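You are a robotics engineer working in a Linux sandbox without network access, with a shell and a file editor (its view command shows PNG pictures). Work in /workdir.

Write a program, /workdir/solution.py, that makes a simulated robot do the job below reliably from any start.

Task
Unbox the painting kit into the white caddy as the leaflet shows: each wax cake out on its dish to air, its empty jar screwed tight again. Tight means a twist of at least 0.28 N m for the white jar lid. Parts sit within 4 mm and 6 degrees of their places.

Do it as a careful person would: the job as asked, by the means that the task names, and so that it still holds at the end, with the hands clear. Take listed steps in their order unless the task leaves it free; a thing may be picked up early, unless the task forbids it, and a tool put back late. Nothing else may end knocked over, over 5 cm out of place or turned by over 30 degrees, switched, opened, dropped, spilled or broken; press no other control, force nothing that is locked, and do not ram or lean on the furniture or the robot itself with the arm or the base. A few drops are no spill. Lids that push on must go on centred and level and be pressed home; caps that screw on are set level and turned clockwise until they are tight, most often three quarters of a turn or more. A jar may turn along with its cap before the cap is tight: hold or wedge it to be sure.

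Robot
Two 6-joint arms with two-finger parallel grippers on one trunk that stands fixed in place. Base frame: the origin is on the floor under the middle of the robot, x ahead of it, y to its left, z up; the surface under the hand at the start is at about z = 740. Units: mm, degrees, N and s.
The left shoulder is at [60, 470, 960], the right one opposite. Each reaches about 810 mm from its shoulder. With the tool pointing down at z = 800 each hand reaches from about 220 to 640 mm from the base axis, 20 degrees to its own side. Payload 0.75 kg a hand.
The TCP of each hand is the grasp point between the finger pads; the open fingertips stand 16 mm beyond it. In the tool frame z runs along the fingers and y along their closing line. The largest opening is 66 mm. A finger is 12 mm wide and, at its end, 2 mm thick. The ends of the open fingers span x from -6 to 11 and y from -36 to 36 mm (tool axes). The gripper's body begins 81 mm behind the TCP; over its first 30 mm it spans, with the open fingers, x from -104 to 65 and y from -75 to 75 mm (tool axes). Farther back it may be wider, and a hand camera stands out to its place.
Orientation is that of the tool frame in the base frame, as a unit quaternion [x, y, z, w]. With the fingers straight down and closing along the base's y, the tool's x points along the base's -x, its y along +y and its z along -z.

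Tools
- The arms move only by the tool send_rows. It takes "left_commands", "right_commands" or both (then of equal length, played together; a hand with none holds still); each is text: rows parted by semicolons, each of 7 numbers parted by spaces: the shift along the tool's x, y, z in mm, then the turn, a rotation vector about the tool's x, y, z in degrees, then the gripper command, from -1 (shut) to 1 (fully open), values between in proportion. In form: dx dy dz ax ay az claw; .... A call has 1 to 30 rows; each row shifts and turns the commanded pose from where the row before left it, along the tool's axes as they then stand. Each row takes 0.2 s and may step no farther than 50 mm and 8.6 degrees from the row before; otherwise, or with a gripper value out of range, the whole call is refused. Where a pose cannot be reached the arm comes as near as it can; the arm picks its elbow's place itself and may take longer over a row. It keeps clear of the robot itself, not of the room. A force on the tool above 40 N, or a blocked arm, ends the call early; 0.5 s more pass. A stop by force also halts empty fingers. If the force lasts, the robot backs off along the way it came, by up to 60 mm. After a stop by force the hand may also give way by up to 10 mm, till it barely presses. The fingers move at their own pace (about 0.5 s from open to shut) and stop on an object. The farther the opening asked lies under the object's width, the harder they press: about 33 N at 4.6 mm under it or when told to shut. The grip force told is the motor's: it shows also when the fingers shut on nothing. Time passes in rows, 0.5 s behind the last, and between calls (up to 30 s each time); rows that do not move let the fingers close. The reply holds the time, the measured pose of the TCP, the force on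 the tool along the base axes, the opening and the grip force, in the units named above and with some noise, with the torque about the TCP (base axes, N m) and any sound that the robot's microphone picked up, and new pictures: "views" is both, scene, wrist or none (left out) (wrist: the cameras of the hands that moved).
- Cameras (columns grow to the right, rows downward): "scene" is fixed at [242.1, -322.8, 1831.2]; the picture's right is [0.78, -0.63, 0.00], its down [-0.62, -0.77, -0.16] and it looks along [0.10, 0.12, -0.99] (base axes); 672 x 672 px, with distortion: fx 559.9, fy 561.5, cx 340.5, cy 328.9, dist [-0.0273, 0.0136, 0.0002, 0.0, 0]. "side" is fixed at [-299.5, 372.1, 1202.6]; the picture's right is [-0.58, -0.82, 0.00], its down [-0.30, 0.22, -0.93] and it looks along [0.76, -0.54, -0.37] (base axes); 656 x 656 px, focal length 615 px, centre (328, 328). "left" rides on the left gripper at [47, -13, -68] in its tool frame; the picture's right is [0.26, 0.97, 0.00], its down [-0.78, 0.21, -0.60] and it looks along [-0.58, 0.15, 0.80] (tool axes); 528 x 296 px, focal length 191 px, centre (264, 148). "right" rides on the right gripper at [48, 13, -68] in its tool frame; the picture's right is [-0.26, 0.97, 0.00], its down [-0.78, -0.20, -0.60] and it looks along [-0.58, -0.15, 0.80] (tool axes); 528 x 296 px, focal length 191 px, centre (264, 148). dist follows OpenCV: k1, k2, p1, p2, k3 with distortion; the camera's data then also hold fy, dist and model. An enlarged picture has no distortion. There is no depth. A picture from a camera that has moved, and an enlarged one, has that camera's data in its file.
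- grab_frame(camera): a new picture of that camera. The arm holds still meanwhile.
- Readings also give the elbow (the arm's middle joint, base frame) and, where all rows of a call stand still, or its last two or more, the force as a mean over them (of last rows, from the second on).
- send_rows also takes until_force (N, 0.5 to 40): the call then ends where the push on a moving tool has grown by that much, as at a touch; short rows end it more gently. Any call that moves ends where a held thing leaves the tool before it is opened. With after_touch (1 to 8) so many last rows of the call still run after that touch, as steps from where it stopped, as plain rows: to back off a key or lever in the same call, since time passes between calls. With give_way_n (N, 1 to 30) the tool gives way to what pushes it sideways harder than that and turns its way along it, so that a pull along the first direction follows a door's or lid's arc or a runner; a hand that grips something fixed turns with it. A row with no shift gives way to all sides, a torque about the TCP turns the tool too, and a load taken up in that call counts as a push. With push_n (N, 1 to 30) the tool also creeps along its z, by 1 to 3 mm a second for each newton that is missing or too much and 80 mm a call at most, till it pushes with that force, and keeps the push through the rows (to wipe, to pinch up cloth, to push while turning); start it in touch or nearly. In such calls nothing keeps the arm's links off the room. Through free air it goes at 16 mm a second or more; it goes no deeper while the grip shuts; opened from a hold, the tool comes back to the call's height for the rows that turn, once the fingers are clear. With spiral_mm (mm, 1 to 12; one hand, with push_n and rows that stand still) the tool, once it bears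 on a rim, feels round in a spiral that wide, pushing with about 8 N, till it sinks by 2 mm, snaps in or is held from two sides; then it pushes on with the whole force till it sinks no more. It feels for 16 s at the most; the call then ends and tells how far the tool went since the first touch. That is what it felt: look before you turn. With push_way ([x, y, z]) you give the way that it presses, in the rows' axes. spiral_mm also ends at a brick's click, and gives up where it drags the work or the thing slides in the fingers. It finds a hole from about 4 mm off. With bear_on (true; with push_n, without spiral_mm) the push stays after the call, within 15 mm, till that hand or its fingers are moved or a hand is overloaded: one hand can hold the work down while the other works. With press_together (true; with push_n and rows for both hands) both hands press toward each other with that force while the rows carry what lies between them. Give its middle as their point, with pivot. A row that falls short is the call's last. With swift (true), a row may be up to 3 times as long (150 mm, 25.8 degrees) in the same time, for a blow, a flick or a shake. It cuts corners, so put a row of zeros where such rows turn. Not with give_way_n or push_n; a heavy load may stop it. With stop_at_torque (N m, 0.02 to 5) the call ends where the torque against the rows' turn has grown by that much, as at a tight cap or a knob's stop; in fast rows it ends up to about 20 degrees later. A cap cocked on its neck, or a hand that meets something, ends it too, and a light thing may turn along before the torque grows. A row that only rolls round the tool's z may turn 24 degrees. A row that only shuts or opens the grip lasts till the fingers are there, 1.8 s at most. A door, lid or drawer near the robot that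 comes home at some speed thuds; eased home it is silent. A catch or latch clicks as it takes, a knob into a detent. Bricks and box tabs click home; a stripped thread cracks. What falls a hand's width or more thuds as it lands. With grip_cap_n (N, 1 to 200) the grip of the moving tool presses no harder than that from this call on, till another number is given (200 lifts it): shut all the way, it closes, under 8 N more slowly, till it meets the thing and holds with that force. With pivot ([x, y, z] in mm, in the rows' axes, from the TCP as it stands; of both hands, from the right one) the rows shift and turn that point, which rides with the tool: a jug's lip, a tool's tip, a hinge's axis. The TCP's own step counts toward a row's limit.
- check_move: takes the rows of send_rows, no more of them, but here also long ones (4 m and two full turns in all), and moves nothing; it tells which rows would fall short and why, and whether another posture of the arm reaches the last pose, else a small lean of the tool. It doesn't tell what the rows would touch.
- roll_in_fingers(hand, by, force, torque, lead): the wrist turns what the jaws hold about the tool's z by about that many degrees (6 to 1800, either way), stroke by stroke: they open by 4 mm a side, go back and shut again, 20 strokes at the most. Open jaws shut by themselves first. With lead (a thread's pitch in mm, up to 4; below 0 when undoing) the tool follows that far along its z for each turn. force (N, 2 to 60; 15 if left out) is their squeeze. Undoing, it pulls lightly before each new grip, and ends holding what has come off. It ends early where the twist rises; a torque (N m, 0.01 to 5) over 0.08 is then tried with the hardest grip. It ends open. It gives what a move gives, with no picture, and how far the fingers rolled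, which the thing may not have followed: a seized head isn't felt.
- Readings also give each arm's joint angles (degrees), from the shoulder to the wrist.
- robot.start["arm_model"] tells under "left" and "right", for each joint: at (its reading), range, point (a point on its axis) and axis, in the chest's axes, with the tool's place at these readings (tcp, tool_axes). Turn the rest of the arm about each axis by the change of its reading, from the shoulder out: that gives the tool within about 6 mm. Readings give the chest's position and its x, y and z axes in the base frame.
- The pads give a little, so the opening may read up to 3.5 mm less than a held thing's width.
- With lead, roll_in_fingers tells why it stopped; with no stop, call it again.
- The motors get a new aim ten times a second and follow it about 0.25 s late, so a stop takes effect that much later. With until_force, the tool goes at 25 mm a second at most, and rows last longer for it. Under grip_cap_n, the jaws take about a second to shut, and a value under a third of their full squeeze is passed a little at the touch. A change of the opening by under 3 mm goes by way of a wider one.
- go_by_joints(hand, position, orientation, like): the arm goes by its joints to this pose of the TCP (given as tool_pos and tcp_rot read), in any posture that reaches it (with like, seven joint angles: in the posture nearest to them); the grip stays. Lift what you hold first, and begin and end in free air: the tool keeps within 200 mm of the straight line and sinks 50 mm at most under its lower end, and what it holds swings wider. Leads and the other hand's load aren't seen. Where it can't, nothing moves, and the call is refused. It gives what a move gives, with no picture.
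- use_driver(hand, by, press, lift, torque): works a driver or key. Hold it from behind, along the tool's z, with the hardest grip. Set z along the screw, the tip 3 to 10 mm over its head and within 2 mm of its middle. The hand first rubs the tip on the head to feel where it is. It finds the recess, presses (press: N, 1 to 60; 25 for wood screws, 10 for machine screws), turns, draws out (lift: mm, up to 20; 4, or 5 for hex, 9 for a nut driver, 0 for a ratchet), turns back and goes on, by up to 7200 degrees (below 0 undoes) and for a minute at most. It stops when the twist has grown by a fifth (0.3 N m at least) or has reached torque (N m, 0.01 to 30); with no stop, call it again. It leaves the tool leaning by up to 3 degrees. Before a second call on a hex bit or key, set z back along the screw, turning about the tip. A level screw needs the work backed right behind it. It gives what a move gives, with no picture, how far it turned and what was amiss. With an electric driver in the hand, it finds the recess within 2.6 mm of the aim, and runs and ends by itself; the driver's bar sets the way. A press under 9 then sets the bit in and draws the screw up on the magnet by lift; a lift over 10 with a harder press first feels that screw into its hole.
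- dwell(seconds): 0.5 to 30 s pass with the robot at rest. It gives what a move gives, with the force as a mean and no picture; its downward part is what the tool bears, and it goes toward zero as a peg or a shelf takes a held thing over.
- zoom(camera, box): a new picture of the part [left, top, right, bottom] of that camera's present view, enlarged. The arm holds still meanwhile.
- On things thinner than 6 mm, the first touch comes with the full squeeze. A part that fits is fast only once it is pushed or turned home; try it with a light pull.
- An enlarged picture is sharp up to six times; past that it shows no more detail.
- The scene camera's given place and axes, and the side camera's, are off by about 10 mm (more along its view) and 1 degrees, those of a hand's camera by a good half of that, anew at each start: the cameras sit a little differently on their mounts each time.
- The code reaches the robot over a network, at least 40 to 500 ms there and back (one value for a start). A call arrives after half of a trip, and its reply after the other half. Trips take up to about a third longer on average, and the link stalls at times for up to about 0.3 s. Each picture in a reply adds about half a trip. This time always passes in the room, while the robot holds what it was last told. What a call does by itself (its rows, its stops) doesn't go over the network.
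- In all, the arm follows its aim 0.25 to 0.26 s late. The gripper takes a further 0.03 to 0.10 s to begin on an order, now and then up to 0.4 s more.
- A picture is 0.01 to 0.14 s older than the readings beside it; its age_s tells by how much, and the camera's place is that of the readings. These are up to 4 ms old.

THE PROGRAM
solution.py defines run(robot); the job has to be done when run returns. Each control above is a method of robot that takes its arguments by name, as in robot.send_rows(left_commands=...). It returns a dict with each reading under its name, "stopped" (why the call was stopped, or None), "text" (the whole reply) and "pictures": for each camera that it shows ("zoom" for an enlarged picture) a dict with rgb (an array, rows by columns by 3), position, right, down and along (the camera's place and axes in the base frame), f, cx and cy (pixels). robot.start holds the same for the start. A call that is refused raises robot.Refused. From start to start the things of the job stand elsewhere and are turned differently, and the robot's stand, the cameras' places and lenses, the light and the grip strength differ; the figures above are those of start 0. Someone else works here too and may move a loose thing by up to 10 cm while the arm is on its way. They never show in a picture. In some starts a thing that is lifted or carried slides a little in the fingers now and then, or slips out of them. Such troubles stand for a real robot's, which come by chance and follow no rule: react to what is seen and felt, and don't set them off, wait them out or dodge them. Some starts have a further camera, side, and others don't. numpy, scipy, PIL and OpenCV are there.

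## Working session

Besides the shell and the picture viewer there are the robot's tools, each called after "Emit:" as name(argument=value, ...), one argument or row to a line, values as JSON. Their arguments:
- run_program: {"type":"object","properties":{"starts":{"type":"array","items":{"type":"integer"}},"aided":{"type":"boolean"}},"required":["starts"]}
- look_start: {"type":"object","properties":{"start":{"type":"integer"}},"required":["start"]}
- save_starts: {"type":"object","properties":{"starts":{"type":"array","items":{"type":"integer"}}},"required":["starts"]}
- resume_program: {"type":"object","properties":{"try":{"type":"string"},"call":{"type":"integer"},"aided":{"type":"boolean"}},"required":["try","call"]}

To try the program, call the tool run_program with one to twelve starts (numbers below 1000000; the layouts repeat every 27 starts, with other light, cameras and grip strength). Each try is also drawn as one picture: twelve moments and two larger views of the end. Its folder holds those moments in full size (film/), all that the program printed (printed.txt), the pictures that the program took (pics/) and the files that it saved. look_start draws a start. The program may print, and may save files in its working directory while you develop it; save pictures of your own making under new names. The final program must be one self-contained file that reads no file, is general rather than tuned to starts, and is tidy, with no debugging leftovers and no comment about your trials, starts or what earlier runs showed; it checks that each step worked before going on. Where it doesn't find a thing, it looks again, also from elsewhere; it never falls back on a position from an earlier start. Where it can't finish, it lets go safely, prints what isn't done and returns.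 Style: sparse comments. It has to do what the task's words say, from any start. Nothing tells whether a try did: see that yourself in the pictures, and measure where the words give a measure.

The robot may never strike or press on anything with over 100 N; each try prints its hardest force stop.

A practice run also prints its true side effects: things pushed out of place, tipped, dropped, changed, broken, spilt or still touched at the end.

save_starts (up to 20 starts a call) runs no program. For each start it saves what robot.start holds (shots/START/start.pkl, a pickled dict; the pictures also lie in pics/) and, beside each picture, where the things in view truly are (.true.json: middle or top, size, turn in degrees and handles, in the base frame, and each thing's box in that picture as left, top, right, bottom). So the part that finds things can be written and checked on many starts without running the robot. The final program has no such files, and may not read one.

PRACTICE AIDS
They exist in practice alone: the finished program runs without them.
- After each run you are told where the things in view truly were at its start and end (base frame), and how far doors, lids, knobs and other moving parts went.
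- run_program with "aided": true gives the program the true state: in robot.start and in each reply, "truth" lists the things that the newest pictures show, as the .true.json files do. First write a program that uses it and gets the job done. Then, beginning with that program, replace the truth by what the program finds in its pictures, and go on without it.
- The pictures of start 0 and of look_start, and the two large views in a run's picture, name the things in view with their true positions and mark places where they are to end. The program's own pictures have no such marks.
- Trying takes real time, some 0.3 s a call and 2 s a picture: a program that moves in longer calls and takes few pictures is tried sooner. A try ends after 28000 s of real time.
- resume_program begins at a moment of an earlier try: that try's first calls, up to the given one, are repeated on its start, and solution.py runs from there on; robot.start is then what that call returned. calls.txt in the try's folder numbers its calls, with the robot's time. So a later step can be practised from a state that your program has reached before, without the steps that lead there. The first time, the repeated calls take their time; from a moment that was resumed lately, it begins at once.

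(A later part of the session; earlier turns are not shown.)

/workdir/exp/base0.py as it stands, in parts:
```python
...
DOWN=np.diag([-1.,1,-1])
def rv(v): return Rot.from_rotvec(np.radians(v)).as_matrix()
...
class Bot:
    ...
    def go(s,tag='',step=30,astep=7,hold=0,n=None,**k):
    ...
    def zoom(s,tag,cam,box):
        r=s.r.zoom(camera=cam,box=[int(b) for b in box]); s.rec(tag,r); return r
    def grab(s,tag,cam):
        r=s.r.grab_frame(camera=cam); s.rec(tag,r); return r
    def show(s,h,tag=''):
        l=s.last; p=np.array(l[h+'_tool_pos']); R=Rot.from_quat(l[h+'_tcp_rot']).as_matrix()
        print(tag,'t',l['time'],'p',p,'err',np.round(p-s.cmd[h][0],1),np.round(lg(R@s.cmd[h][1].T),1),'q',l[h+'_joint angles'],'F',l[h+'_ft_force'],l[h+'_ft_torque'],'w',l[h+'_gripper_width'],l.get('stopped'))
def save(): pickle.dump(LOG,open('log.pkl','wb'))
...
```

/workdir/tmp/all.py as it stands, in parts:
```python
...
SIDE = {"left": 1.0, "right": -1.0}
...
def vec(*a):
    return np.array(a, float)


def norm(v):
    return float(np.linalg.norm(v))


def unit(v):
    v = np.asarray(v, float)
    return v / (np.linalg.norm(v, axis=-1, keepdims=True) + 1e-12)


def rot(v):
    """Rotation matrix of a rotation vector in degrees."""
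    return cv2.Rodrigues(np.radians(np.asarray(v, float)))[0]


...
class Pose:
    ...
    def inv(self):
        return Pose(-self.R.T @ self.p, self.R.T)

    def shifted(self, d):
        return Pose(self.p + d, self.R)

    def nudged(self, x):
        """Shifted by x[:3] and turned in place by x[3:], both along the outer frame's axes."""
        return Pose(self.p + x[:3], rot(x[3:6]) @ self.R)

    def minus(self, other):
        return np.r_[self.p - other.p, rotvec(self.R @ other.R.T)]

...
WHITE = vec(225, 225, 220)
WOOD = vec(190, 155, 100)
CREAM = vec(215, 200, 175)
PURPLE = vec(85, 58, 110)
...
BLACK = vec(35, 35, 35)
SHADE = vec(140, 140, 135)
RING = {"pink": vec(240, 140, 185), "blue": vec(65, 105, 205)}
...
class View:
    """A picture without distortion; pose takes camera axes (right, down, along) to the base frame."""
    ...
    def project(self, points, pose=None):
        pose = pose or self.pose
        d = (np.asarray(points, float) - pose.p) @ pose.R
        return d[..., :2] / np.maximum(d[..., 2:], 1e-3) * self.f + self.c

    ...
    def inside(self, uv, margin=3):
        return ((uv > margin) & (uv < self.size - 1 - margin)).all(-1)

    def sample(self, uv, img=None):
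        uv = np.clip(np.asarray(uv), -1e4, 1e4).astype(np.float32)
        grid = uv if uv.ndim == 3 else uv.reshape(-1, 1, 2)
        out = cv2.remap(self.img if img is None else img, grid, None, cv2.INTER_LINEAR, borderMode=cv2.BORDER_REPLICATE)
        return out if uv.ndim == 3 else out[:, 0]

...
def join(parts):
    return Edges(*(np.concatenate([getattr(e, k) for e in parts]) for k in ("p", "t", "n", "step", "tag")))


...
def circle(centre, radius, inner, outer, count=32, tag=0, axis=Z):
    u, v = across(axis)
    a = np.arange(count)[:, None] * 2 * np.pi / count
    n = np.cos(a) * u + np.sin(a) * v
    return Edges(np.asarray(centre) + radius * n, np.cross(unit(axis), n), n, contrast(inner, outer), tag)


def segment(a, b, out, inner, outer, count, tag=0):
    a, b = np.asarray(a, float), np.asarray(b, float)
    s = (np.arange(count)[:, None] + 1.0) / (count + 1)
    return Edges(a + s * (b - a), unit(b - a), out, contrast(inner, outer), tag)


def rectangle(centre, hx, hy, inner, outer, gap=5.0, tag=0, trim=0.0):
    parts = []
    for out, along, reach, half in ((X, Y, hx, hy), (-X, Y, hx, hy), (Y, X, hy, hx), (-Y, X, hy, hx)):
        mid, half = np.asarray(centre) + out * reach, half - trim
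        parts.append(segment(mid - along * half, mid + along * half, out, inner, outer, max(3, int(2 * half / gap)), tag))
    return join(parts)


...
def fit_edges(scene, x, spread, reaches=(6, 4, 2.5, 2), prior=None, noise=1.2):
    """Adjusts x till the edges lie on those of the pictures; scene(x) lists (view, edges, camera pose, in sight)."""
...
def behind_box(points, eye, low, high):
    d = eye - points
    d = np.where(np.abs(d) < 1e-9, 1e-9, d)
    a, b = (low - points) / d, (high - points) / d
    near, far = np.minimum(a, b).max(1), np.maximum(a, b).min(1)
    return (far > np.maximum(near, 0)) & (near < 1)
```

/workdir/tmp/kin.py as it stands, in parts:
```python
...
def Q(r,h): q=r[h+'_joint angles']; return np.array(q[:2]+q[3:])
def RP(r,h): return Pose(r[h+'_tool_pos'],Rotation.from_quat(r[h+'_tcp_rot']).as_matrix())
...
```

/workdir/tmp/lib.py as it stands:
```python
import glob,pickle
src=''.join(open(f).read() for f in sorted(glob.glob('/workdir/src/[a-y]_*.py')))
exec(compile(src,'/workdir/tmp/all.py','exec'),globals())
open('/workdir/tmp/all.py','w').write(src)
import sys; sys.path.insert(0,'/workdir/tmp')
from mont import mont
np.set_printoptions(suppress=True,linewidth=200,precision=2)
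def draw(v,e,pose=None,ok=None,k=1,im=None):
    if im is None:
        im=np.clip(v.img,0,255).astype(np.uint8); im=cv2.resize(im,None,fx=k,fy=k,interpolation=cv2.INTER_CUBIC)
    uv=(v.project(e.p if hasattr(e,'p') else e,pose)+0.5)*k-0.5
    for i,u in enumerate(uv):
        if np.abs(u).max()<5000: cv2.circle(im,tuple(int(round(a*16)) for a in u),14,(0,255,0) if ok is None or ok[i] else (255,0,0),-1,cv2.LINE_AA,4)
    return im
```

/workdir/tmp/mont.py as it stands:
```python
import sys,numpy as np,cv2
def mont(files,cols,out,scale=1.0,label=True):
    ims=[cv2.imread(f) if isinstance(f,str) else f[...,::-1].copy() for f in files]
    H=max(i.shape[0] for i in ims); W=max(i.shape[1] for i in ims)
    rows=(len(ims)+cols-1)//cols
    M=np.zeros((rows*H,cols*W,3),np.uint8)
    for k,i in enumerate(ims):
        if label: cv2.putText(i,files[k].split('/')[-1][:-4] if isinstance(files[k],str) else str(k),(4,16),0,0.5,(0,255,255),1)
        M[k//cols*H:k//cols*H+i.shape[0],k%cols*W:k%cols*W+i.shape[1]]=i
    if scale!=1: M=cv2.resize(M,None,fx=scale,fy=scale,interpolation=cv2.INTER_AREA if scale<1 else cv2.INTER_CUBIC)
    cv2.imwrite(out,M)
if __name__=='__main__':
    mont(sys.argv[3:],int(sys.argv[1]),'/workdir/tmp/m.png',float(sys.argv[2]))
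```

```bash
cd /workdir; cat > src/c_model.py <<'E'


# ---------------------------------------------------------------- the fixed things
# The work frame has its origin under the caddy's middle, x toward its tall rail, and the base frame's heights.

TABLE, BOARD, FLOOR, RIM, DECK, RAIL = 740.0, 749.0, 753.0, 769.0, 765.0, 801.0
COLOUR_SIDE = {"pink": 1.0, "blue": -1.0}
DISH = {c: vec(-61, 36 * s, DECK) for c, s in COLOUR_SIDE.items()}
TUBE_HOLE = {c: vec(65, 105 * s, RAIL) for c, s in COLOUR_SIDE.items()}
PEN_HOLE = {c: vec(65, 52 * s, RAIL) for c, s in COLOUR_SIDE.items()}
WELLS = [vec(-61, 105 * s, DECK) for s in (1, -1)]
BEDS = [vec(-1, 62 * s, DECK) for s in (1, -1)]
SLOT = vec(65, 0, RAIL)
DISH_DEPTH, WELL_DEPTH, BED_DEPTH, TUBE_DEPTH = 4.0, 8.0, 5.0, 25.0
CARTONS = [vec(-25, 282 * s, 0) for s in (1, -1)]
CARTON_HALF, BOARD_MIDDLE, BOARD_HALF = (138.0, 108.0), vec(-25, 0, 0), (160.0, 400.0)
RINGS = [(c, place[c], r) for c in COLOUR_SIDE for place, r in ((DISH, 17.0), (TUBE_HOLE, 13.4), (PEN_HOLE, 6.9))]
CADDY_BOXES = [(vec(-90, -135, BOARD), vec(90, 135, DECK)), (vec(45, -135, BOARD), vec(90, 135, RAIL))]


def sides(half):
    return (X, Y, half[0], half[1]), (-X, Y, half[0], half[1]), (Y, X, half[1], half[0]), (-Y, X, half[1], half[0])


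def caddy_edges():
    parts = [rectangle(SLOT, 3.25, 5.75, BLACK, WHITE, 1.5), rectangle(vec(67.5, 0, RAIL), 22.5, 135, WHITE, None, 6)]
    for colour, centre, r in RINGS:
        count = int(2 * r) + 16
        parts += [circle(centre + 0.3 * Z, r + 4.3, RING[colour], WHITE, count, 1),
                  circle(centre + 0.3 * Z, r + 0.9, WHITE, RING[colour], count, 2)]
    for s, well, bed in zip((1, -1), WELLS, BEDS):
        parts += [circle(well, 19.85, SHADE, WHITE, 36, 3), rectangle(bed, 25.2, 45.2, SHADE, WHITE, 5, 4),
                  segment((-90, 135 * s, DECK), (45, 135 * s, DECK), s * Y, WHITE, None, 22)]
    return join(parts + [segment((-90, -135, DECK), (-90, 135, DECK), -X, WHITE, None, 44)])


CADDY_EDGES = caddy_edges()


def carton_edges(eye):
    """The outlines of the cartons' walls as seen from eye."""
    parts = []
    for centre in CARTONS:
        for out, along, reach, half in sides(CARTON_HALF):
            for face, inset, foot, colour in ((out, 0.0, (0.0, 750.6), WOOD), (-out, 3.1, (4.8, FLOOR), CREAM)):
                p = centre + out * (reach - inset - 1.4 * (face @ out)) + Z * (RIM - 1.3)
                k = unit(np.cross(along, eye - p))
                p = p + 1.4 * k * np.sign(k @ face)
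                low = centre + out * (reach - foot[0]) + Z * foot[1]
                if (eye - low) @ face > 0:
                    p = low
                parts.append(segment(p - along * (half - 14), p + along * (half - 14), face, PURPLE, colour, 22, 5))
    return join(parts)


def board_edges(eye):
    parts = []
    for out, along, reach, half in sides(BOARD_HALF):
        p = BOARD_MIDDLE + out * reach + Z * (BOARD - 0.9)
        e = segment(p - along * half, p + along * half, out, WOOD, vec(175, 190, 185), int(half / 8), 6)
        parts.append(e if (eye - p) @ out < 0 else e[:0])
    return join(parts)


def in_sight(points, eye):
    boxes = [(low + 0.6, high - 0.6) for low, high in CADDY_BOXES]
    for centre in CARTONS:
        for out, along, reach, half in sides(CARTON_HALF):
            mid, size = centre + out * (reach - 1.5), np.abs(out) * 0.1 + along * half
            boxes.append((mid - size + Z * 751, mid + size + Z * (RIM - 2)))
    return ~np.any([behind_box(points, eye, low, high) for low, high in boxes], 0)


def fixed_edges(view, margin=-40):
    """The fixed things' edges that the view should show."""
    eye = view.pose.p
    e = join([CADDY_EDGES, carton_edges(eye), board_edges(eye)])
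    e = e[view.inside(view.project(e.p), margin) & ((e.p - eye) @ view.pose.R[:, 2] > 25)]
    e = e[(e.tag != 2) | (view.f / np.linalg.norm(e.p - eye, axis=1) > 2.2)]
    return e[in_sight(e.p, eye)]


def colour_marks():
    """Points on the coloured rings and on the cartons' walls, by colour."""
    marks = {c: np.vstack([circle(p, r + 2.6, WHITE, None, 16).p for k, p, r in RINGS if k == c]) for c in COLOUR_SIDE}
    marks["purple"] = np.vstack([rectangle(c + Z * 762, 136, 106, WHITE, None, 16).p for c in CARTONS])
    return marks


MARKS = colour_marks()


def chroma(img):
    level = np.log(cv2.GaussianBlur(img, (0, 0), 0.7) + 12)
    return level[..., 0] - level[..., 1], level[..., 2] - level[..., 1], level.mean(2)


def mark_maps(img):
    red, blue, light = chroma(img)
    red, blue = red - np.median(red) + 0.05, blue - np.median(blue) - 0.08
    return {"pink": np.clip((np.minimum(red - 0.12, blue + 0.02)) / 0.1, 0, 1) * (light > 4.6) * (blue < red),
            "blue": np.clip((blue - red - 0.3) / 0.2, 0, 1) * (blue > 0.1),
            "purple": np.clip(np.minimum(blue - 0.05, red - 0.08) / 0.1, 0, 1) * (light < 4.8)}


def fit_camera(view, spread, reaches=(6, 4, 2.5, 2), start=None):
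    """Fits a nudge of the view's pose to the fixed things."""
    e, base = fixed_edges(view), view.pose
    if len(e) < 10:
        return None
    return fit_edges(lambda x: [(view, e, base.nudged(x), True)], np.zeros(6) if start is None else start, spread, reaches, np.zeros(6))


def search_camera(view, spread, turn=8.0):
    """As fit_camera, for a view whose pose may be off by several degrees."""
    maps = {k: np.sqrt(cv2.GaussianBlur(m.astype(np.float32), (0, 0), 0.014 * view.f)) for k, m in mark_maps(view.img).items()}
    grid = np.arange(-turn, turn + 0.1, turn / 5)
    turns = np.stack(np.meshgrid(grid, grid, grid), -1).reshape(-1, 3)
    Rs = Rotation.from_rotvec(np.radians(turns)).as_matrix() @ view.pose.R
    score = np.zeros(len(turns))
    for name, points in MARKS.items():
        d = np.einsum("nj,kji->kni", points - view.pose.p, Rs)
        uv = d[..., :2] / np.maximum(d[..., 2:], 1e-3) * view.f + view.c
        score += (view.sample(uv, maps[name]) * view.inside(uv)).sum(1)
    fits = []
    for _ in range(5):
        best = turns[score.argmax()]
        score[np.linalg.norm(turns - best, axis=1) < 0.4 * turn] = -1
        fits.append(fit_camera(view, spread, (9, 7, 5, 4, 3, 2, 2), np.r_[0, 0, 0, best]))
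    return max((f for f in fits if f), key=lambda f: f.count, default=None)
E
cd tmp; cat > pnp.py <<'E'
from lib import *
import time,sys
def darkmask(v):
    m=(cv2.GaussianBlur(v.img,(0,0),1).max(2)<48).astype(np.uint8); m=cv2.morphologyEx(m,cv2.MORPH_OPEN,np.ones((5,5)))
    return cv2.dilate(m,np.ones((7,7))).astype(np.float32)
def do(run,C):
    L=pickle.load(open(f'/workdir/runs/{run}/log.pkl','rb')); D=[]; ims=[]; t=time.time()
    for l in L:
        if l['tag']!='pose': continue
        for h,p in l['r']['pictures'].items():
            v=View(p); v.pose=v.told.shifted(-np.array(C)); v.hidden=darkmask(v)
            f=search_camera(v,[15]*3+[6]*3)
            if f is None: continue
            v.pose=v.pose.nudged(f.x); f=fit_camera(v,[30]*3+[10]*3,(2,2,1.5)); 
            if f is None: continue
            v.pose=v.pose.nudged(f.x)
            sd=np.sqrt(np.diag(f.cov)); ok=f.share>0.65 and sd[:3].max()<2.5
            D.append(dict(h=h,r={k:a for k,a in l['r'].items() if k not in('pictures','truth')},told=(v.told.p,v.told.R),true=(v.pose.p+C,v.pose.R),cov=f.cov,ok=ok,share=f.share,count=f.count))
            if len(D)%6==0: ims.append(draw(v,fixed_edges(v)))
    print(run,time.time()-t,sum(d['ok'] for d in D),len(D))
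    pickle.dump(D,open(f'pnp_{run}.pkl','wb')); return D,ims
if __name__=='__main__':
  for run,C in [('006_start2',[420,-55,0]),('006_start6',[520,-55,0])]:
    D,ims=do(run,C)
    for d in D[::4]: print(d['h'],d['ok'],round(d['share'],2),d['count'],Pose(*d['true']).minus(Pose(*d['told'])),np.sqrt(np.diag(d['cov'])))
  mont(ims,3,'m.png')
E
python3 pnp.py
```

```text
006_start2 18.16539764404297 53 54
left True 0.9 209 [  2.25   1.07 -11.32  -1.58   1.01   3.23] [1.04 0.67 0.41 0.15 0.24 0.12]
left True 0.92 476 [  4.6    3.96 -10.14  -2.09   1.75   1.67] [0.74 0.37 0.39 0.07 0.21 0.07]
left True 0.82 752 [ 2.17 -9.55 -5.24 -2.3   2.2   3.43] [0.88 0.56 1.21 0.09 0.18 0.09]
left True 0.83 727 [ 6.22  2.95 -9.57 -1.68  2.33  1.85] [1.01 0.83 0.84 0.11 0.2  0.07]
left True 0.93 740 [ 1.54 -6.71 -6.91 -2.33  2.85  2.74] [0.79 0.46 0.7  0.1  0.16 0.07]
left True 0.83 665 [  3.97  -0.75 -10.27  -2.21   2.06   2.66] [0.97 0.57 0.61 0.08 0.19 0.06]
left True 0.79 741 [-1.53 -5.9  -7.89 -2.03  2.06  3.41] [0.87 0.63 0.68 0.1  0.18 0.06]
right True 0.86 604 [-4.61  0.69  1.77  1.01  0.36 -0.28] [0.91 0.69 0.65 0.14 0.18 0.07]
right True 0.95 406 [-1.03  3.56  0.37  0.22  0.85 -0.41] [0.74 0.67 0.58 0.12 0.19 0.12]
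right True 0.9 387 [-4.16 -0.73 -1.35  0.14  1.    0.11] [0.81 0.55 0.46 0.12 0.18 0.09]
right True 0.88 530 [ 1.27  3.47  2.5   0.45  0.57 -0.34] [0.84 0.55 0.5  0.1  0.19 0.07]
right True 0.96 402 [-4.68  0.71  1.32  0.8   0.47 -0.29] [0.68 0.46 0.48 0.11 0.2  0.07]
right True 0.86 768 [-4.02 -0.24  1.58  1.05  0.65 -0.34] [0.99 0.47 0.56 0.09 0.18 0.06]
right True 0.91 624 [-0.19  3.2   1.52  0.32  0.64 -0.1 ] [0.41 0.28 0.39 0.07 0.12 0.04]
006_start6 17.8060302734375 48 54
left True 0.83 184 [ 4.66  7.73  2.86 -3.28  2.55  3.82] [1.35 0.88 0.47 0.18 0.29 0.15]
left True 0.89 285 [ 7.28  8.81  2.08 -2.86  3.06  1.89] [1.05 0.71 0.73 0.15 0.26 0.11]
left True 0.77 624 [ 5.54  1.89  3.29 -2.44  4.62  4.04] [0.93 1.46 1.29 0.15 0.2  0.13]
left True 0.86 438 [ 7.59  9.19  4.97 -2.07  3.46  1.62] [0.98 1.11 1.51 0.14 0.24 0.13]
left True 0.8 698 [ 9.1   4.76  3.51 -2.65  4.8   3.77] [0.91 0.73 1.07 0.08 0.18 0.09]
left True 0.8 342 [ 6.89  7.31  5.38 -2.05  3.94  3.67] [1.15 1.49 1.77 0.17 0.28 0.14]
left False 0.71 374 [ 4.47 -0.64  9.97 -1.67  4.7   4.11] [1.2  2.69 2.06 0.23 0.25 0.24]
right True 0.88 646 [ 3.89 -7.7  -1.54  0.74  1.72  0.9 ] [0.79 0.57 0.57 0.12 0.16 0.06]
right True 0.94 440 [-0.14 -7.05 -3.32 -0.67  2.55 -0.17] [0.48 0.33 0.41 0.08 0.13 0.07]
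right True 0.93 638 [  1.96 -10.3   -0.53  -0.01   2.02   0.87] [0.6  0.35 0.34 0.07 0.15 0.04]
right True 0.83 340 [ 1.7  -0.19 -1.91 -0.61  2.42  0.17] [0.68 0.56 0.84 0.14 0.18 0.08]
right True 0.9 480 [ 1.27 -6.41 -0.66 -0.48  2.04 -0.05] [0.47 0.34 0.35 0.06 0.15 0.07]
right True 0.83 693 [ 2.44 -7.53  0.83 -0.02  1.8   0.13] [0.56 0.64 0.67 0.06 0.14 0.07]
right True 0.92 623 [-1.83 -7.34  0.19 -0.24  2.11  0.89] [0.49 0.32 0.31 0.07 0.13 0.04]
```

View /workdir/tmp/m.png

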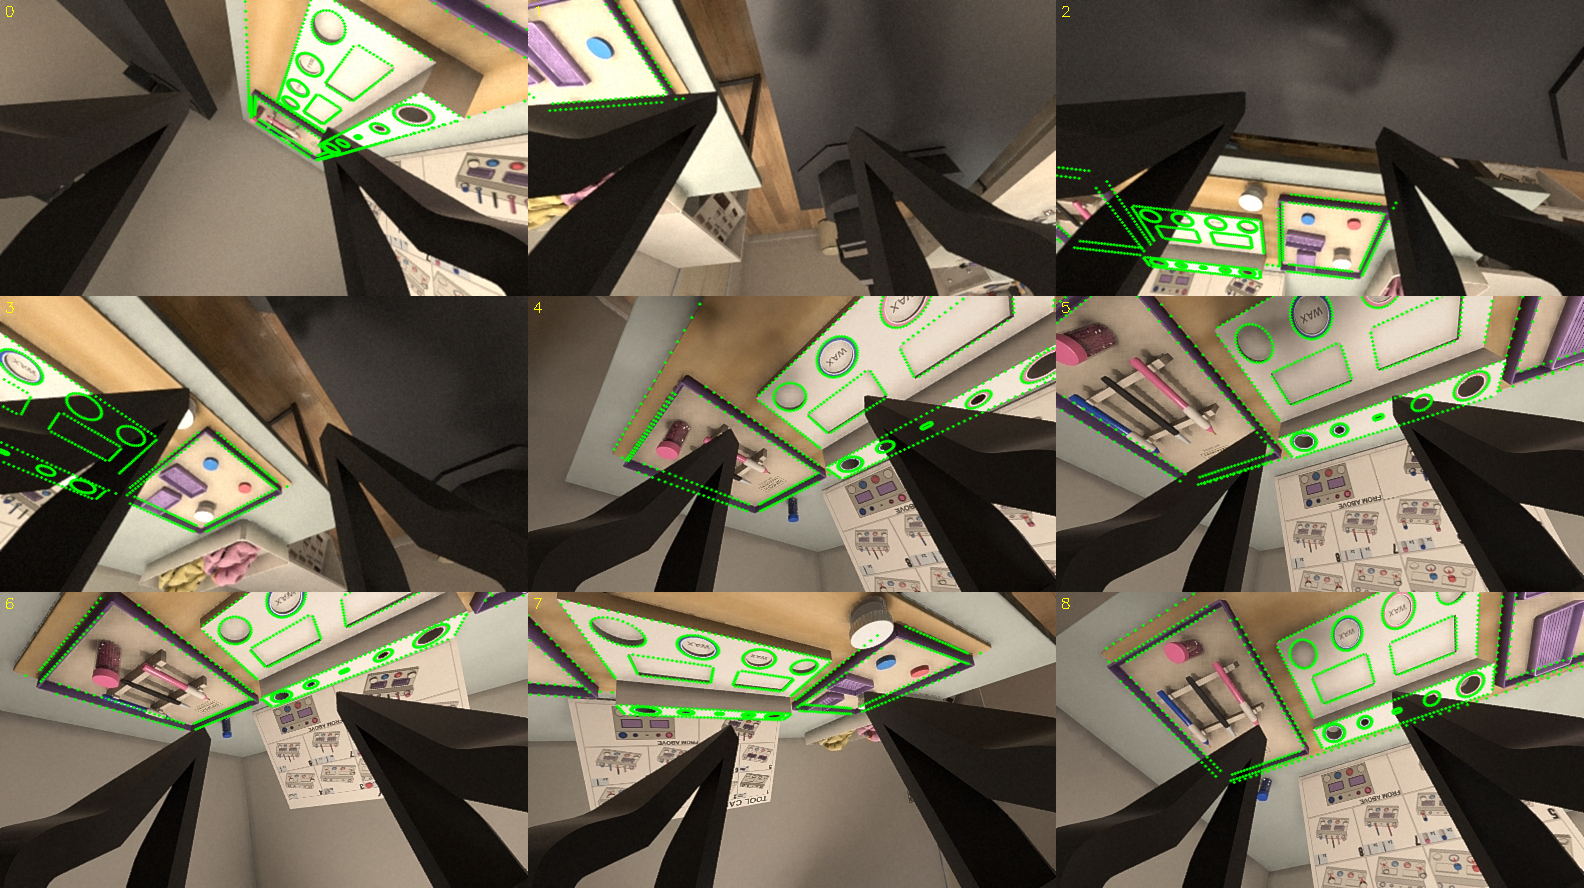

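```bash
cd /workdir/tmp; cat > errm.py <<'E'
from lib import *
from kin import Q,RP
def chain(h,q):
    s=-SIDE[h]; ax=[];pt=[]
    R=rot(Z*s*q[0]); p=vec(60,-s*470,960); ax+=[s*Z,R@Y]; pt+=[p,p]
    p=p+R@rot(Y*(q[1]+11.25))@Z*305.94; ax+=[R@Y]; pt+=[p]
    R=R@rot(Y*(q[1]+q[2])); p=p+R@Z*300; ax+=[s*R@Z]; pt+=[p]
    R=R@rot(Z*s*q[3]); ax+=[R@Y]; pt+=[p]
    R=R@rot(Y*q[4]); p=p+R@Z*200; ax+=[s*R@Z]; pt+=[p]
    return Pose(p,R@rot(Z*s*q[5])),np.array(ax),np.array(pt)
def grav(h,q):
    T,ax,pt=chain(h,q)
    ms=[(0.8,1,pt[1]+0.7*(pt[2]-pt[1])),(0.32,2,pt[2]+0.35*(pt[3]-pt[2])),(0.41,3,pt[2]+0.85*(pt[3]-pt[2])),(0.12,4,T([0,0,-150])),(0.6,5,T([-8,0,-105]))]
    return np.array([sum(ax[j]@np.cross(c-pt[j],-Z*m*9.81e-3) for m,k,c in ms if k>=j) for j in range(6)])
if __name__=='__main__':
 for run in ['006_start2','006_start6']:
  DD=pickle.load(open(f'pnp_{run}.pkl','rb'))
  for h in SIDE:
    A=[d for d in DD if d['h']==h]
    for i,d in enumerate(A):
        d['q']=Q(d['r'],h); d['g']=grav(h,d['q']); d['dir']=np.sign(d['q']-Q(A[i-1]['r'],h)) if i else np.zeros(6)
        d['W']=np.linalg.cholesky(np.linalg.inv(d['cov']+np.diag([.1]*3+[.02]*3)**2)).T
    D=[d for d in A if d['ok']]
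    def res(x,use,raw=False):
        o=[]
        for d in D:
            dq=x[6:12]+x[12:18]*d['g']*use[0]+x[18:24]*np.tanh(d['g']/0.03)*use[1]+x[24:30]*d['dir']*use[2]+x[36:42]*np.radians(d['q']-D[0]['q'])*use[4]
            T0=chain(h,d['q'])[0]; T=chain(h,d['q']+dq)[0]
            M=(T0.inv()*Pose(*d['told'])).nudged(x[:6])
            e=Pose(*d['true']).minus(Pose(x[30:33]*use[3],rot(x[33:36]*use[3]))*T*M); o.append(e if raw else d['W']@e)
        return np.array(o) if raw else np.r_[np.concatenate(o),x[:3]/6,x[3:6]/.6,x[6:30]/3,x[30:33]/5,x[33:36]/.5,x[36:]/1]
    print(run,h,len(D))
    for use in[(0,0,0,0,0),(1,0,0,0,0),(1,1,0,0,0),(1,0,1,0,0),(1,1,1,0,0),(1,1,1,1,0),(1,1,1,1,1)]:
        o=least_squares(res,np.zeros(42),args=(use,),loss='soft_l1',max_nfev=15); print(' ',use,round(o.cost,1),res(o.x,use,True).std(0))
        if use==(1,1,1,0,0): print(o.x[:30].reshape(-1,6))
E
python3 errm.py
```

```text
006_start2 left 26
  (0, 0, 0, 0, 0) 260.3 [1.22 0.92 1.72 0.1  0.18 0.08]
  (1, 0, 0, 0, 0) 754.0 [3.11 3.18 2.21 0.37 0.43 0.17]
  (1, 1, 0, 0, 0) 713.9 [2.85 3.13 2.07 0.39 0.52 0.18]
  (1, 0, 1, 0, 0) 928.4 [3.03 2.93 2.04 0.24 0.34 0.12]
  (1, 1, 1, 0, 0) 686.9 [2.92 3.12 2.2  0.36 0.48 0.16]
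[[-0.21  0.03  0.42  0.44 -0.27 -0.73]
 [-0.78  0.43  0.03  2.7  -0.26  0.76]
 [-0.    0.02  0.01 -0.36 -0.17 -0.  ]
 [ 0.    0.43  0.03 -0.35 -0.29 -0.11]
 [-0.02 -0.04 -0.03 -0.05  0.09 -0.  ]]
  (1, 1, 1, 1, 0) 870.1 [2.55 3.2  3.04 0.33 0.64 0.17]
  (1, 1, 1, 1, 1) 726.7 [2.71 3.38 2.62 0.27 0.54 0.15]
006_start2 right 27
  (0, 0, 0, 0, 0) 136.0 [0.7  0.61 0.94 0.18 0.18 0.06]
  (1, 0, 0, 0, 0) 140.3 [0.83 0.63 1.16 0.17 0.22 0.07]
  (1, 1, 0, 0, 0) 114.7 [0.74 0.5  0.96 0.17 0.2  0.06]
  (1, 0, 1, 0, 0) 251.3 [1.35 1.36 1.28 0.22 0.24 0.13]
  (1, 1, 1, 0, 0) 299.0 [1.64 1.68 1.34 0.27 0.27 0.16]
[[ 0.26  0.47 -0.22 -0.27 -0.06 -0.16]
 [-0.08 -0.41 -0.04  0.99 -0.17  0.18]
 [-0.    0.06  0.12  0.11  0.1  -0.  ]
 [-0.   -0.41 -0.04 -0.07  0.07 -0.  ]
 [ 0.03  0.   -0.02  0.01 -0.06  0.01]]
  (1, 1, 1, 1, 0) 133.4 [0.68 0.57 1.05 0.18 0.2  0.06]
  (1, 1, 1, 1, 1) 98.0 [0.53 0.5  0.97 0.17 0.19 0.06]
006_start6 left 21
  (0, 0, 0, 0, 0) 142.9 [1.18 0.9  2.06 0.13 0.2  0.12]
  (1, 0, 0, 0, 0) 250.6 [2.26 1.93 2.18 0.21 0.23 0.1 ]
  (1, 1, 0, 0, 0) 398.9 [2.33 1.83 2.26 0.24 0.29 0.16]
  (1, 0, 1, 0, 0) 417.8 [2.32 1.94 2.22 0.35 0.29 0.25]
  (1, 1, 1, 0, 0) 359.4 [2.37 2.14 2.01 0.2  0.27 0.15]
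[[-0.14  0.18  0.12  0.22  0.2  -0.88]
 [-1.57 -0.13  0.03  3.44  0.39  0.77]
 [-0.    0.02  0.03 -0.1  -0.08 -0.  ]
 [ 0.   -0.13  0.03  0.19 -0.18 -0.02]
 [ 0.05  0.17  0.16  0.23 -0.01 -0.04]]
  (1, 1, 1, 1, 0) 890.0 [2.43 2.01 1.7  0.4  0.55 0.21]
  (1, 1, 1, 1, 1) 918.6 [2.21 2.   1.55 0.42 0.46 0.24]
006_start6 right 27
  (0, 0, 0, 0, 0) 286.0 [1.12 1.09 1.04 0.2  0.12 0.1 ]
  (1, 0, 0, 0, 0) 883.2 [2.3  2.55 1.23 0.41 0.26 0.32]
  (1, 1, 0, 0, 0) 413.7 [1.77 1.96 1.14 0.28 0.18 0.1 ]
  (1, 0, 1, 0, 0) 558.0 [2.21 2.27 1.06 0.36 0.27 0.13]
  (1, 1, 1, 0, 0) 600.4 [2.18 2.19 1.03 0.41 0.28 0.14]
[[ 0.02 -0.29  0.02  0.35  0.08 -0.46]
 [-0.67 -0.16  0.06  1.05  0.8  -0.71]
 [ 0.    0.03  0.05 -0.01 -0.04 -0.  ]
 [ 0.   -0.16  0.06  0.26  0.19 -0.04]
 [-0.09  0.04  0.03 -0.09  0.06 -0.07]]
  (1, 1, 1, 1, 0) 217.7 [1.07 1.16 0.79 0.15 0.1  0.12]
  (1, 1, 1, 1, 1) 307.4 [1.32 1.78 0.97 0.23 0.13 0.21]
```

```bash
cd /workdir/tmp; python3 - <<'E'
s=open('errm.py').read()
s=s.replace("o=least_squares(res,np.zeros(42),args=(use,),loss='soft_l1',max_nfev=15);","o=gn(lambda x:res(x,use),np.zeros(42));")
s=s.replace("if __name__","""class O: pass
def gn(f,x):
    for it in range(3):
        r=f(x); J=np.stack([(f(x+1e-3*d)-r)/1e-3 for d in np.eye(len(x))],1); dx=np.zeros(len(x))
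        for k in range(5):
            w=1/np.sqrt(1+((r+J@dx)/2)**2) if k else np.ones(len(r)); dx=-np.linalg.solve(J.T@(J*w[:,None]),J.T@(w*r))
        x=x+dx
    o=O(); o.x=x; o.cost=(f(x)**2).sum()/2; return o
if __name__""")
s=s.replace("if use==(1,1,1,0,0): print(o.x[:30].reshape(-1,6))","if use==(1,1,1,1,1): print(o.x.reshape(-1,6))")
open('errm.py','w').write(s)
E
python3 errm.py
```

```text
006_start2 left 26
  (0, 0, 0, 0, 0) 290.9 [1.3  0.74 1.36 0.14 0.21 0.08]
  (1, 0, 0, 0, 0) 227.5 [1.22 0.68 1.31 0.14 0.21 0.07]
  (1, 1, 0, 0, 0) 227.4 [1.22 0.68 1.31 0.14 0.2  0.07]
  (1, 0, 1, 0, 0) 222.3 [1.23 0.68 1.29 0.14 0.2  0.07]
  (1, 1, 1, 0, 0) 221.6 [1.23 0.68 1.3  0.14 0.2  0.07]
  (1, 1, 1, 1, 0) 71.8 [0.81 0.57 1.09 0.1  0.19 0.07]
  (1, 1, 1, 1, 1) 66.2 [0.78 0.54 1.05 0.1  0.19 0.07]
[[ 1.48  0.76 14.97  0.27 -0.45 -0.05]
 [-0.4  -0.25  0.    2.35 -0.1   1.52]
 [ 0.    0.02  0.03  0.19 -0.22  0.41]
 [ 0.   -0.25  0.   -0.02  0.01 -0.04]
 [-0.01  0.    0.   -0.    0.01 -0.  ]
 [-3.98  0.81  3.1  -0.09  0.51  0.34]
 [-0.07 -0.17 -0.09  0.05 -0.12 -0.02]]
006_start2 right 27
  (0, 0, 0, 0, 0) 473.1 [0.7  0.6  0.95 0.18 0.18 0.06]
  (1, 0, 0, 0, 0) 428.4 [0.75 0.53 0.98 0.17 0.2  0.07]
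  (1, 1, 0, 0, 0) 427.0 [0.75 0.51 0.99 0.17 0.2  0.06]
  (1, 0, 1, 0, 0) 423.8 [0.77 0.51 0.99 0.17 0.21 0.07]
  (1, 1, 1, 0, 0) 424.4 [0.77 0.5  0.99 0.17 0.2  0.07]
  (1, 1, 1, 1, 0) 376.3 [0.64 0.47 0.89 0.16 0.17 0.06]
  (1, 1, 1, 1, 1) 360.5 [0.59 0.45 0.95 0.16 0.18 0.07]
[[ 0.79  3.75 -3.06  0.04 -0.25 -0.02]
 [-0.53  0.46 -0.06  1.09 -0.02 -0.2 ]
 [ 0.   -0.08 -0.03 -0.18 -0.01 -0.03]
 [ 0.    0.46 -0.06  0.01  0.01 -1.12]
 [ 0.01  0.01  0.    0.    0.01  0.01]
 [ 2.14  2.68  0.56  0.2  -0.3   0.19]
 [ 0.01  0.28 -0.17 -0.1  -0.11 -0.  ]]
006_start6 left 21
  (0, 0, 0, 0, 0) 299.9 [1.18 0.91 2.05 0.12 0.2  0.12]
  (1, 0, 0, 0, 0) 278.7 [1.22 0.93 1.94 0.13 0.21 0.12]
  (1, 1, 0, 0, 0) 250.7 [1.19 1.01 1.92 0.14 0.22 0.13]
  (1, 0, 1, 0, 0) 244.3 [1.26 1.05 1.92 0.13 0.21 0.14]
  (1, 1, 1, 0, 0) 227.9 [1.22 1.11 1.91 0.14 0.22 0.14]
  (1, 1, 1, 1, 0) 77.2 [0.88 1.07 1.13 0.11 0.2  0.1 ]
  (1, 1, 1, 1, 1) 62.9 [0.88 0.85 1.14 0.09 0.19 0.1 ]
[[-1.57  3.87  1.58  0.5   0.02 -0.16]
 [-0.78  0.05 -0.65  3.68  0.81  1.62]
 [ 0.   -0.06  0.35  0.4  -0.96  0.05]
 [ 0.    0.05 -0.65 -0.03  0.02  0.45]
 [ 0.01  0.03  0.03 -0.    0.02 -0.04]
 [-3.54 -0.15  3.68 -0.19  0.65  0.31]
 [-0.05  0.05 -0.23  0.25 -0.37 -0.02]]
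006_start6 right 27
  (0, 0, 0, 0, 0) 1064.2 [1.1  1.05 1.04 0.19 0.12 0.1 ]
  (1, 0, 0, 0, 0) 1011.7 [1.13 1.08 1.11 0.19 0.13 0.11]
  (1, 1, 0, 0, 0) 997.8 [1.17 1.09 1.11 0.18 0.13 0.13]
  (1, 0, 1, 0, 0) 966.5 [1.08 1.04 1.11 0.18 0.12 0.11]
  (1, 1, 1, 0, 0) 947.5 [1.14 1.09 1.1  0.17 0.12 0.13]
  (1, 1, 1, 1, 0) 613.8 [0.96 0.71 0.71 0.09 0.11 0.12]
  (1, 1, 1, 1, 1) 450.1 [0.82 0.73 0.71 0.09 0.1  0.1 ]
[[ 3.62 -2.24  1.74  0.15 -0.38 -0.11]
 [-0.07  0.22  0.32  1.22  1.67 -0.82]
 [ 0.   -0.09 -0.32 -0.4   0.71  0.02]
 [ 0.    0.22  0.32  0.06 -0.05  0.47]
 [-0.01 -0.01 -0.01 -0.03  0.02 -0.01]
 [-3.29  1.14  2.56  0.16  0.64 -0.26]
 [-0.15  0.23 -0.27 -0.16 -0.03 -0.1 ]]
```

```bash
cd /workdir; cat > exp/e3.py <<'E'
def run(robot):
    b=Bot(robot)
    C=np.array([t['centre'] for t in robot.start['truth'] if 'tweez' in t['name']][0])+[43,282,0]; C=np.round((C-[20,-5,0])/50)*50+[20,-5,0]; C[2]=0
    for h,sg in (('left',1),('right',-1)):
        o='left' if h=='right' else 'right'
        b.go('park',**{o:([100,-sg*250,1000],DOWN,1)})
        P=C+[-20,sg*30,900]
        R=rv([0,0,-sg*20])@rv([0,15,0])@DOWN
        b.go('pose',hold=1,views='wrist',**{h:(P,R)})
        for g in (1,0.3,-0.4,-1):
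            b.go('g',hold=3,views='wrist',**{h:(P,R,g)})
            b.zoom('fing',h,[144,70,384,204])
        b.go('park',**{h:([100,sg*250,1000],DOWN,1)})
    b.grab('scene','scene')
    save()
E
cat exp/base0.py exp/e3.py > solution.py
```

```text
(no output)
```

Emit:
run_program(
  starts=[0,1,3],
  aided=true,
)

```text
start 0: the program ran to its end; ended at 34 s after 23 calls; force stops 0; side effects: none; picture: runs/007_start0/film.png
truly, at the start (base frame, mm): wax jar middle [391.0, 209.0, 767.0], turned -45.0 degrees; pink wax cake middle [365.0, 175.0, 758.0], turned -90.0 degrees; lilac sorting tray middle [423.0, 80.0, 761.0], turned -116.0 degrees; pink placing pen middle [427.0, -382.0, 778.0], turned 90.0 degrees; pink drill tube middle [551.0, -584.0, 767.0], turned 128.0 degrees; wax jar middle [339.0, 264.0, 754.0], turned -142.0 degrees; blue wax cake middle [365.0, 79.0, 758.0], turned -90.0 degrees; lilac sorting tray middle [521.0, 135.0, 761.0], turned -79.0 degrees; blue placing pen middle [427.0, -492.0, 778.0], turned 90.0 degrees; blue drill tube middle [478.0, -346.0, 780.0], turned 7.0 degrees; guarded tweezers middle [427.0, -437.0, 774.0], turned 90.0 degrees; white jar lid middle [391.0, 209.0, 778.0], turned -45.0 degrees; white jar lid middle [339.0, 264.0, 765.0], turned -142.0 degrees; white desk caddy middle [470.0, -155.0, 775.0], turned -90.0 degrees; unboxing project board middle [445.0, -155.0, 744.0], turned -90.0 degrees; purple kit carton middle [445.0, 127.0, 759.0], turned -90.0 degrees
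truly, at the end (base frame, mm): wax jar middle [391.0, 209.0, 767.0], turned -45.0 degrees; pink wax cake middle [365.0, 175.0, 758.0], turned -90.0 degrees; lilac sorting tray middle [423.0, 80.0, 761.0], turned -116.0 degrees; pink placing pen middle [427.0, -382.0, 778.0], turned 90.0 degrees; pink drill tube middle [551.0, -584.0, 767.0], turned 128.0 degrees; wax jar middle [339.0, 264.0, 754.0], turned -142.0 degrees; blue wax cake middle [365.0, 79.0, 758.0], turned -90.0 degrees; lilac sorting tray middle [521.0, 135.0, 761.0], turned -79.0 degrees; blue placing pen middle [427.0, -492.0, 778.0], turned 90.0 degrees; blue drill tube middle [478.0, -346.0, 780.0], turned 7.0 degrees; guarded tweezers middle [427.0, -437.0, 774.0], turned 90.0 degrees; white jar lid middle [391.0, 209.0, 778.0], turned -45.0 degrees; white jar lid middle [339.0, 264.0, 765.0], turned -142.0 degrees; unboxing project board middle [445.0, -155.0, 744.0], turned -90.0 degrees

start 1: the program ran to its end; ended at 29 s after 23 calls; force stops 0; side effects: none; picture: runs/007_start1/film.png
truly, at the start (base frame, mm): wax jar middle [289.0, 363.0, 758.0], turned 166.0 degrees; pink wax cake middle [315.0, 275.0, 758.0], turned -90.0 degrees; lilac sorting tray middle [400.0, 227.0, 761.0], turned -90.0 degrees; pink placing pen middle [377.0, -283.0, 778.0], turned 90.0 degrees; pink drill tube middle [261.0, -146.0, 776.0], turned -9.0 degrees; wax jar middle [320.0, 230.0, 767.0], turned 66.0 degrees; blue wax cake middle [315.0, 179.0, 758.0], turned -90.0 degrees; lilac sorting tray middle [480.0, 227.0, 761.0], turned -90.0 degrees; blue placing pen middle [377.0, -393.0, 778.0], turned 90.0 degrees; blue drill tube middle [552.0, -431.0, 776.0],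 turned -156.0 degrees; guarded tweezers middle [377.0, -337.0, 774.0], turned 90.0 degrees; white jar lid middle [289.0, 366.0, 769.0], turned 166.0 degrees; white jar lid middle [320.0, 230.0, 778.0], turned 66.0 degrees; white desk caddy middle [420.0, -55.0, 775.0], turned -90.0 degrees; unboxing project board middle [395.0, -55.0, 744.0], turned -90.0 degrees; purple kit carton middle [395.0, 227.0, 759.0], turned -90.0 degrees
truly, at the end (base frame, mm): wax jar middle [289.0, 363.0, 758.0], turned 166.0 degrees; pink wax cake middle [315.0, 275.0, 758.0], turned -90.0 degrees; lilac sorting tray middle [400.0, 227.0, 761.0], turned -90.0 degrees; pink placing pen middle [377.0, -283.0, 778.0], turned 90.0 degrees; pink drill tube middle [261.0, -146.0, 776.0], turned -9.0 degrees; wax jar middle [320.0, 230.0, 767.0], turned 66.0 degrees; blue wax cake middle [315.0, 179.0, 758.0], turned -90.0 degrees; lilac sorting tray middle [480.0, 227.0, 761.0], turned -90.0 degrees; blue placing pen middle [377.0, -393.0, 778.0], turned 90.0 degrees; blue drill tube middle [552.0, -431.0, 776.0], turned -156.0 degrees; guarded tweezers middle [377.0, -337.0, 774.0], turned 90.0 degrees; white jar lid middle [289.0, 366.0, 769.0], turned 166.0 degrees; white jar lid middle [320.0, 230.0, 778.0], turned 66.0 degrees; upturned carton top middle [395.0, -337.0, 763.0], turned -90.0 degrees; unboxing project board middle [395.0, -55.0, 744.0], turned -90.0 degrees; purple kit carton middle [395.0, 227.0, 759.0], turned -90.0 degrees

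start 3: the program ran to its end; ended at 33 s after 23 calls; force stops 0; side effects: none; picture: runs/007_start3/film.png
truly, at the start (base frame, mm): wax jar middle [290.0, 34.0, 763.0], turned 143.0 degrees; pink wax cake middle [316.0, 276.0, 758.0], turned -95.0 degrees; lilac sorting tray middle [401.0, 227.0, 761.0], turned -90.0 degrees; pink placing pen middle [377.0, -282.0, 778.0], turned 90.0 degrees; pink drill tube middle [553.0, -431.0, 776.0], turned 84.0 degrees; wax jar middle [340.0, 254.0, 773.0], turned -126.0 degrees; blue wax cake middle [315.0, 179.0, 758.0], turned -90.0 degrees; lilac sorting tray middle [480.0, 227.0, 761.0], turned -90.0 degrees; blue placing pen middle [377.0, -392.0, 778.0], turned 90.0 degrees; blue drill tube middle [383.0, -429.0, 780.0], turned -61.0 degrees; guarded tweezers middle [377.0, -337.0, 774.0], turned 90.0 degrees; white jar lid middle [290.0, 34.0, 774.0], turned 143.0 degrees; white jar lid middle [344.0, 244.0, 775.0], turned -126.0 degrees; upturned carton top middle [395.0, -337.0, 763.0], turned -90.0 degrees; purple kit carton middle [395.0, 227.0, 759.0], turned -90.0 degrees; white desk caddy middle [420.0, -55.0, 775.0], turned -90.0 degrees
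truly, at the end (base frame, mm): wax jar middle [290.0, 34.0, 763.0], turned 143.0 degrees; pink wax cake middle [316.0, 276.0, 758.0], turned -95.0 degrees; lilac sorting tray middle [401.0, 227.0, 761.0], turned -90.0 degrees; pink placing pen middle [377.0, -282.0, 778.0], turned 90.0 degrees; pink drill tube middle [553.0, -431.0, 776.0], turned 84.0 degrees; wax jar middle [340.0, 254.0, 773.0], turned -126.0 degrees; blue wax cake middle [315.0, 179.0, 758.0], turned -90.0 degrees; lilac sorting tray middle [480.0, 227.0, 761.0], turned -90.0 degrees; blue placing pen middle [377.0, -392.0, 778.0], turned 90.0 degrees; blue drill tube middle [383.0, -429.0, 780.0], turned -61.0 degrees; guarded tweezers middle [377.0, -337.0, 774.0], turned 90.0 degrees; white jar lid middle [290.0, 34.0, 774.0], turned 143.0 degrees; white jar lid middle [344.0, 244.0, 775.0], turned -126.0 degrees; upturned carton top middle [395.0, -337.0, 763.0], turned -90.0 degrees; unboxing project board middle [395.0, -55.0, 744.0], turned -90.0 degrees; purple kit carton middle [395.0, 227.0, 759.0], turned -90.0 degrees
```

```bash
cd /workdir/tmp; python3 - <<'E'
from lib import *
ims=[]
for s in (0,1,3):
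    L=pickle.load(open(f'/workdir/runs/007_start{s}/log.pkl','rb'))
    G=[list(l['r']['pictures'].values())[0]['rgb'] for l in L if l['tag']=='g']
    F=[l['r']['pictures']['zoom']['rgb'] for l in L if l['tag']=='fing']
    ims+=[G[1],F[1],G[5],F[5]]
ims=[(255*(i/255.)**0.6).astype(np.uint8) for i in ims]
mont(ims,4,'m.png',0.9)
E
```

```text
(no output)
```

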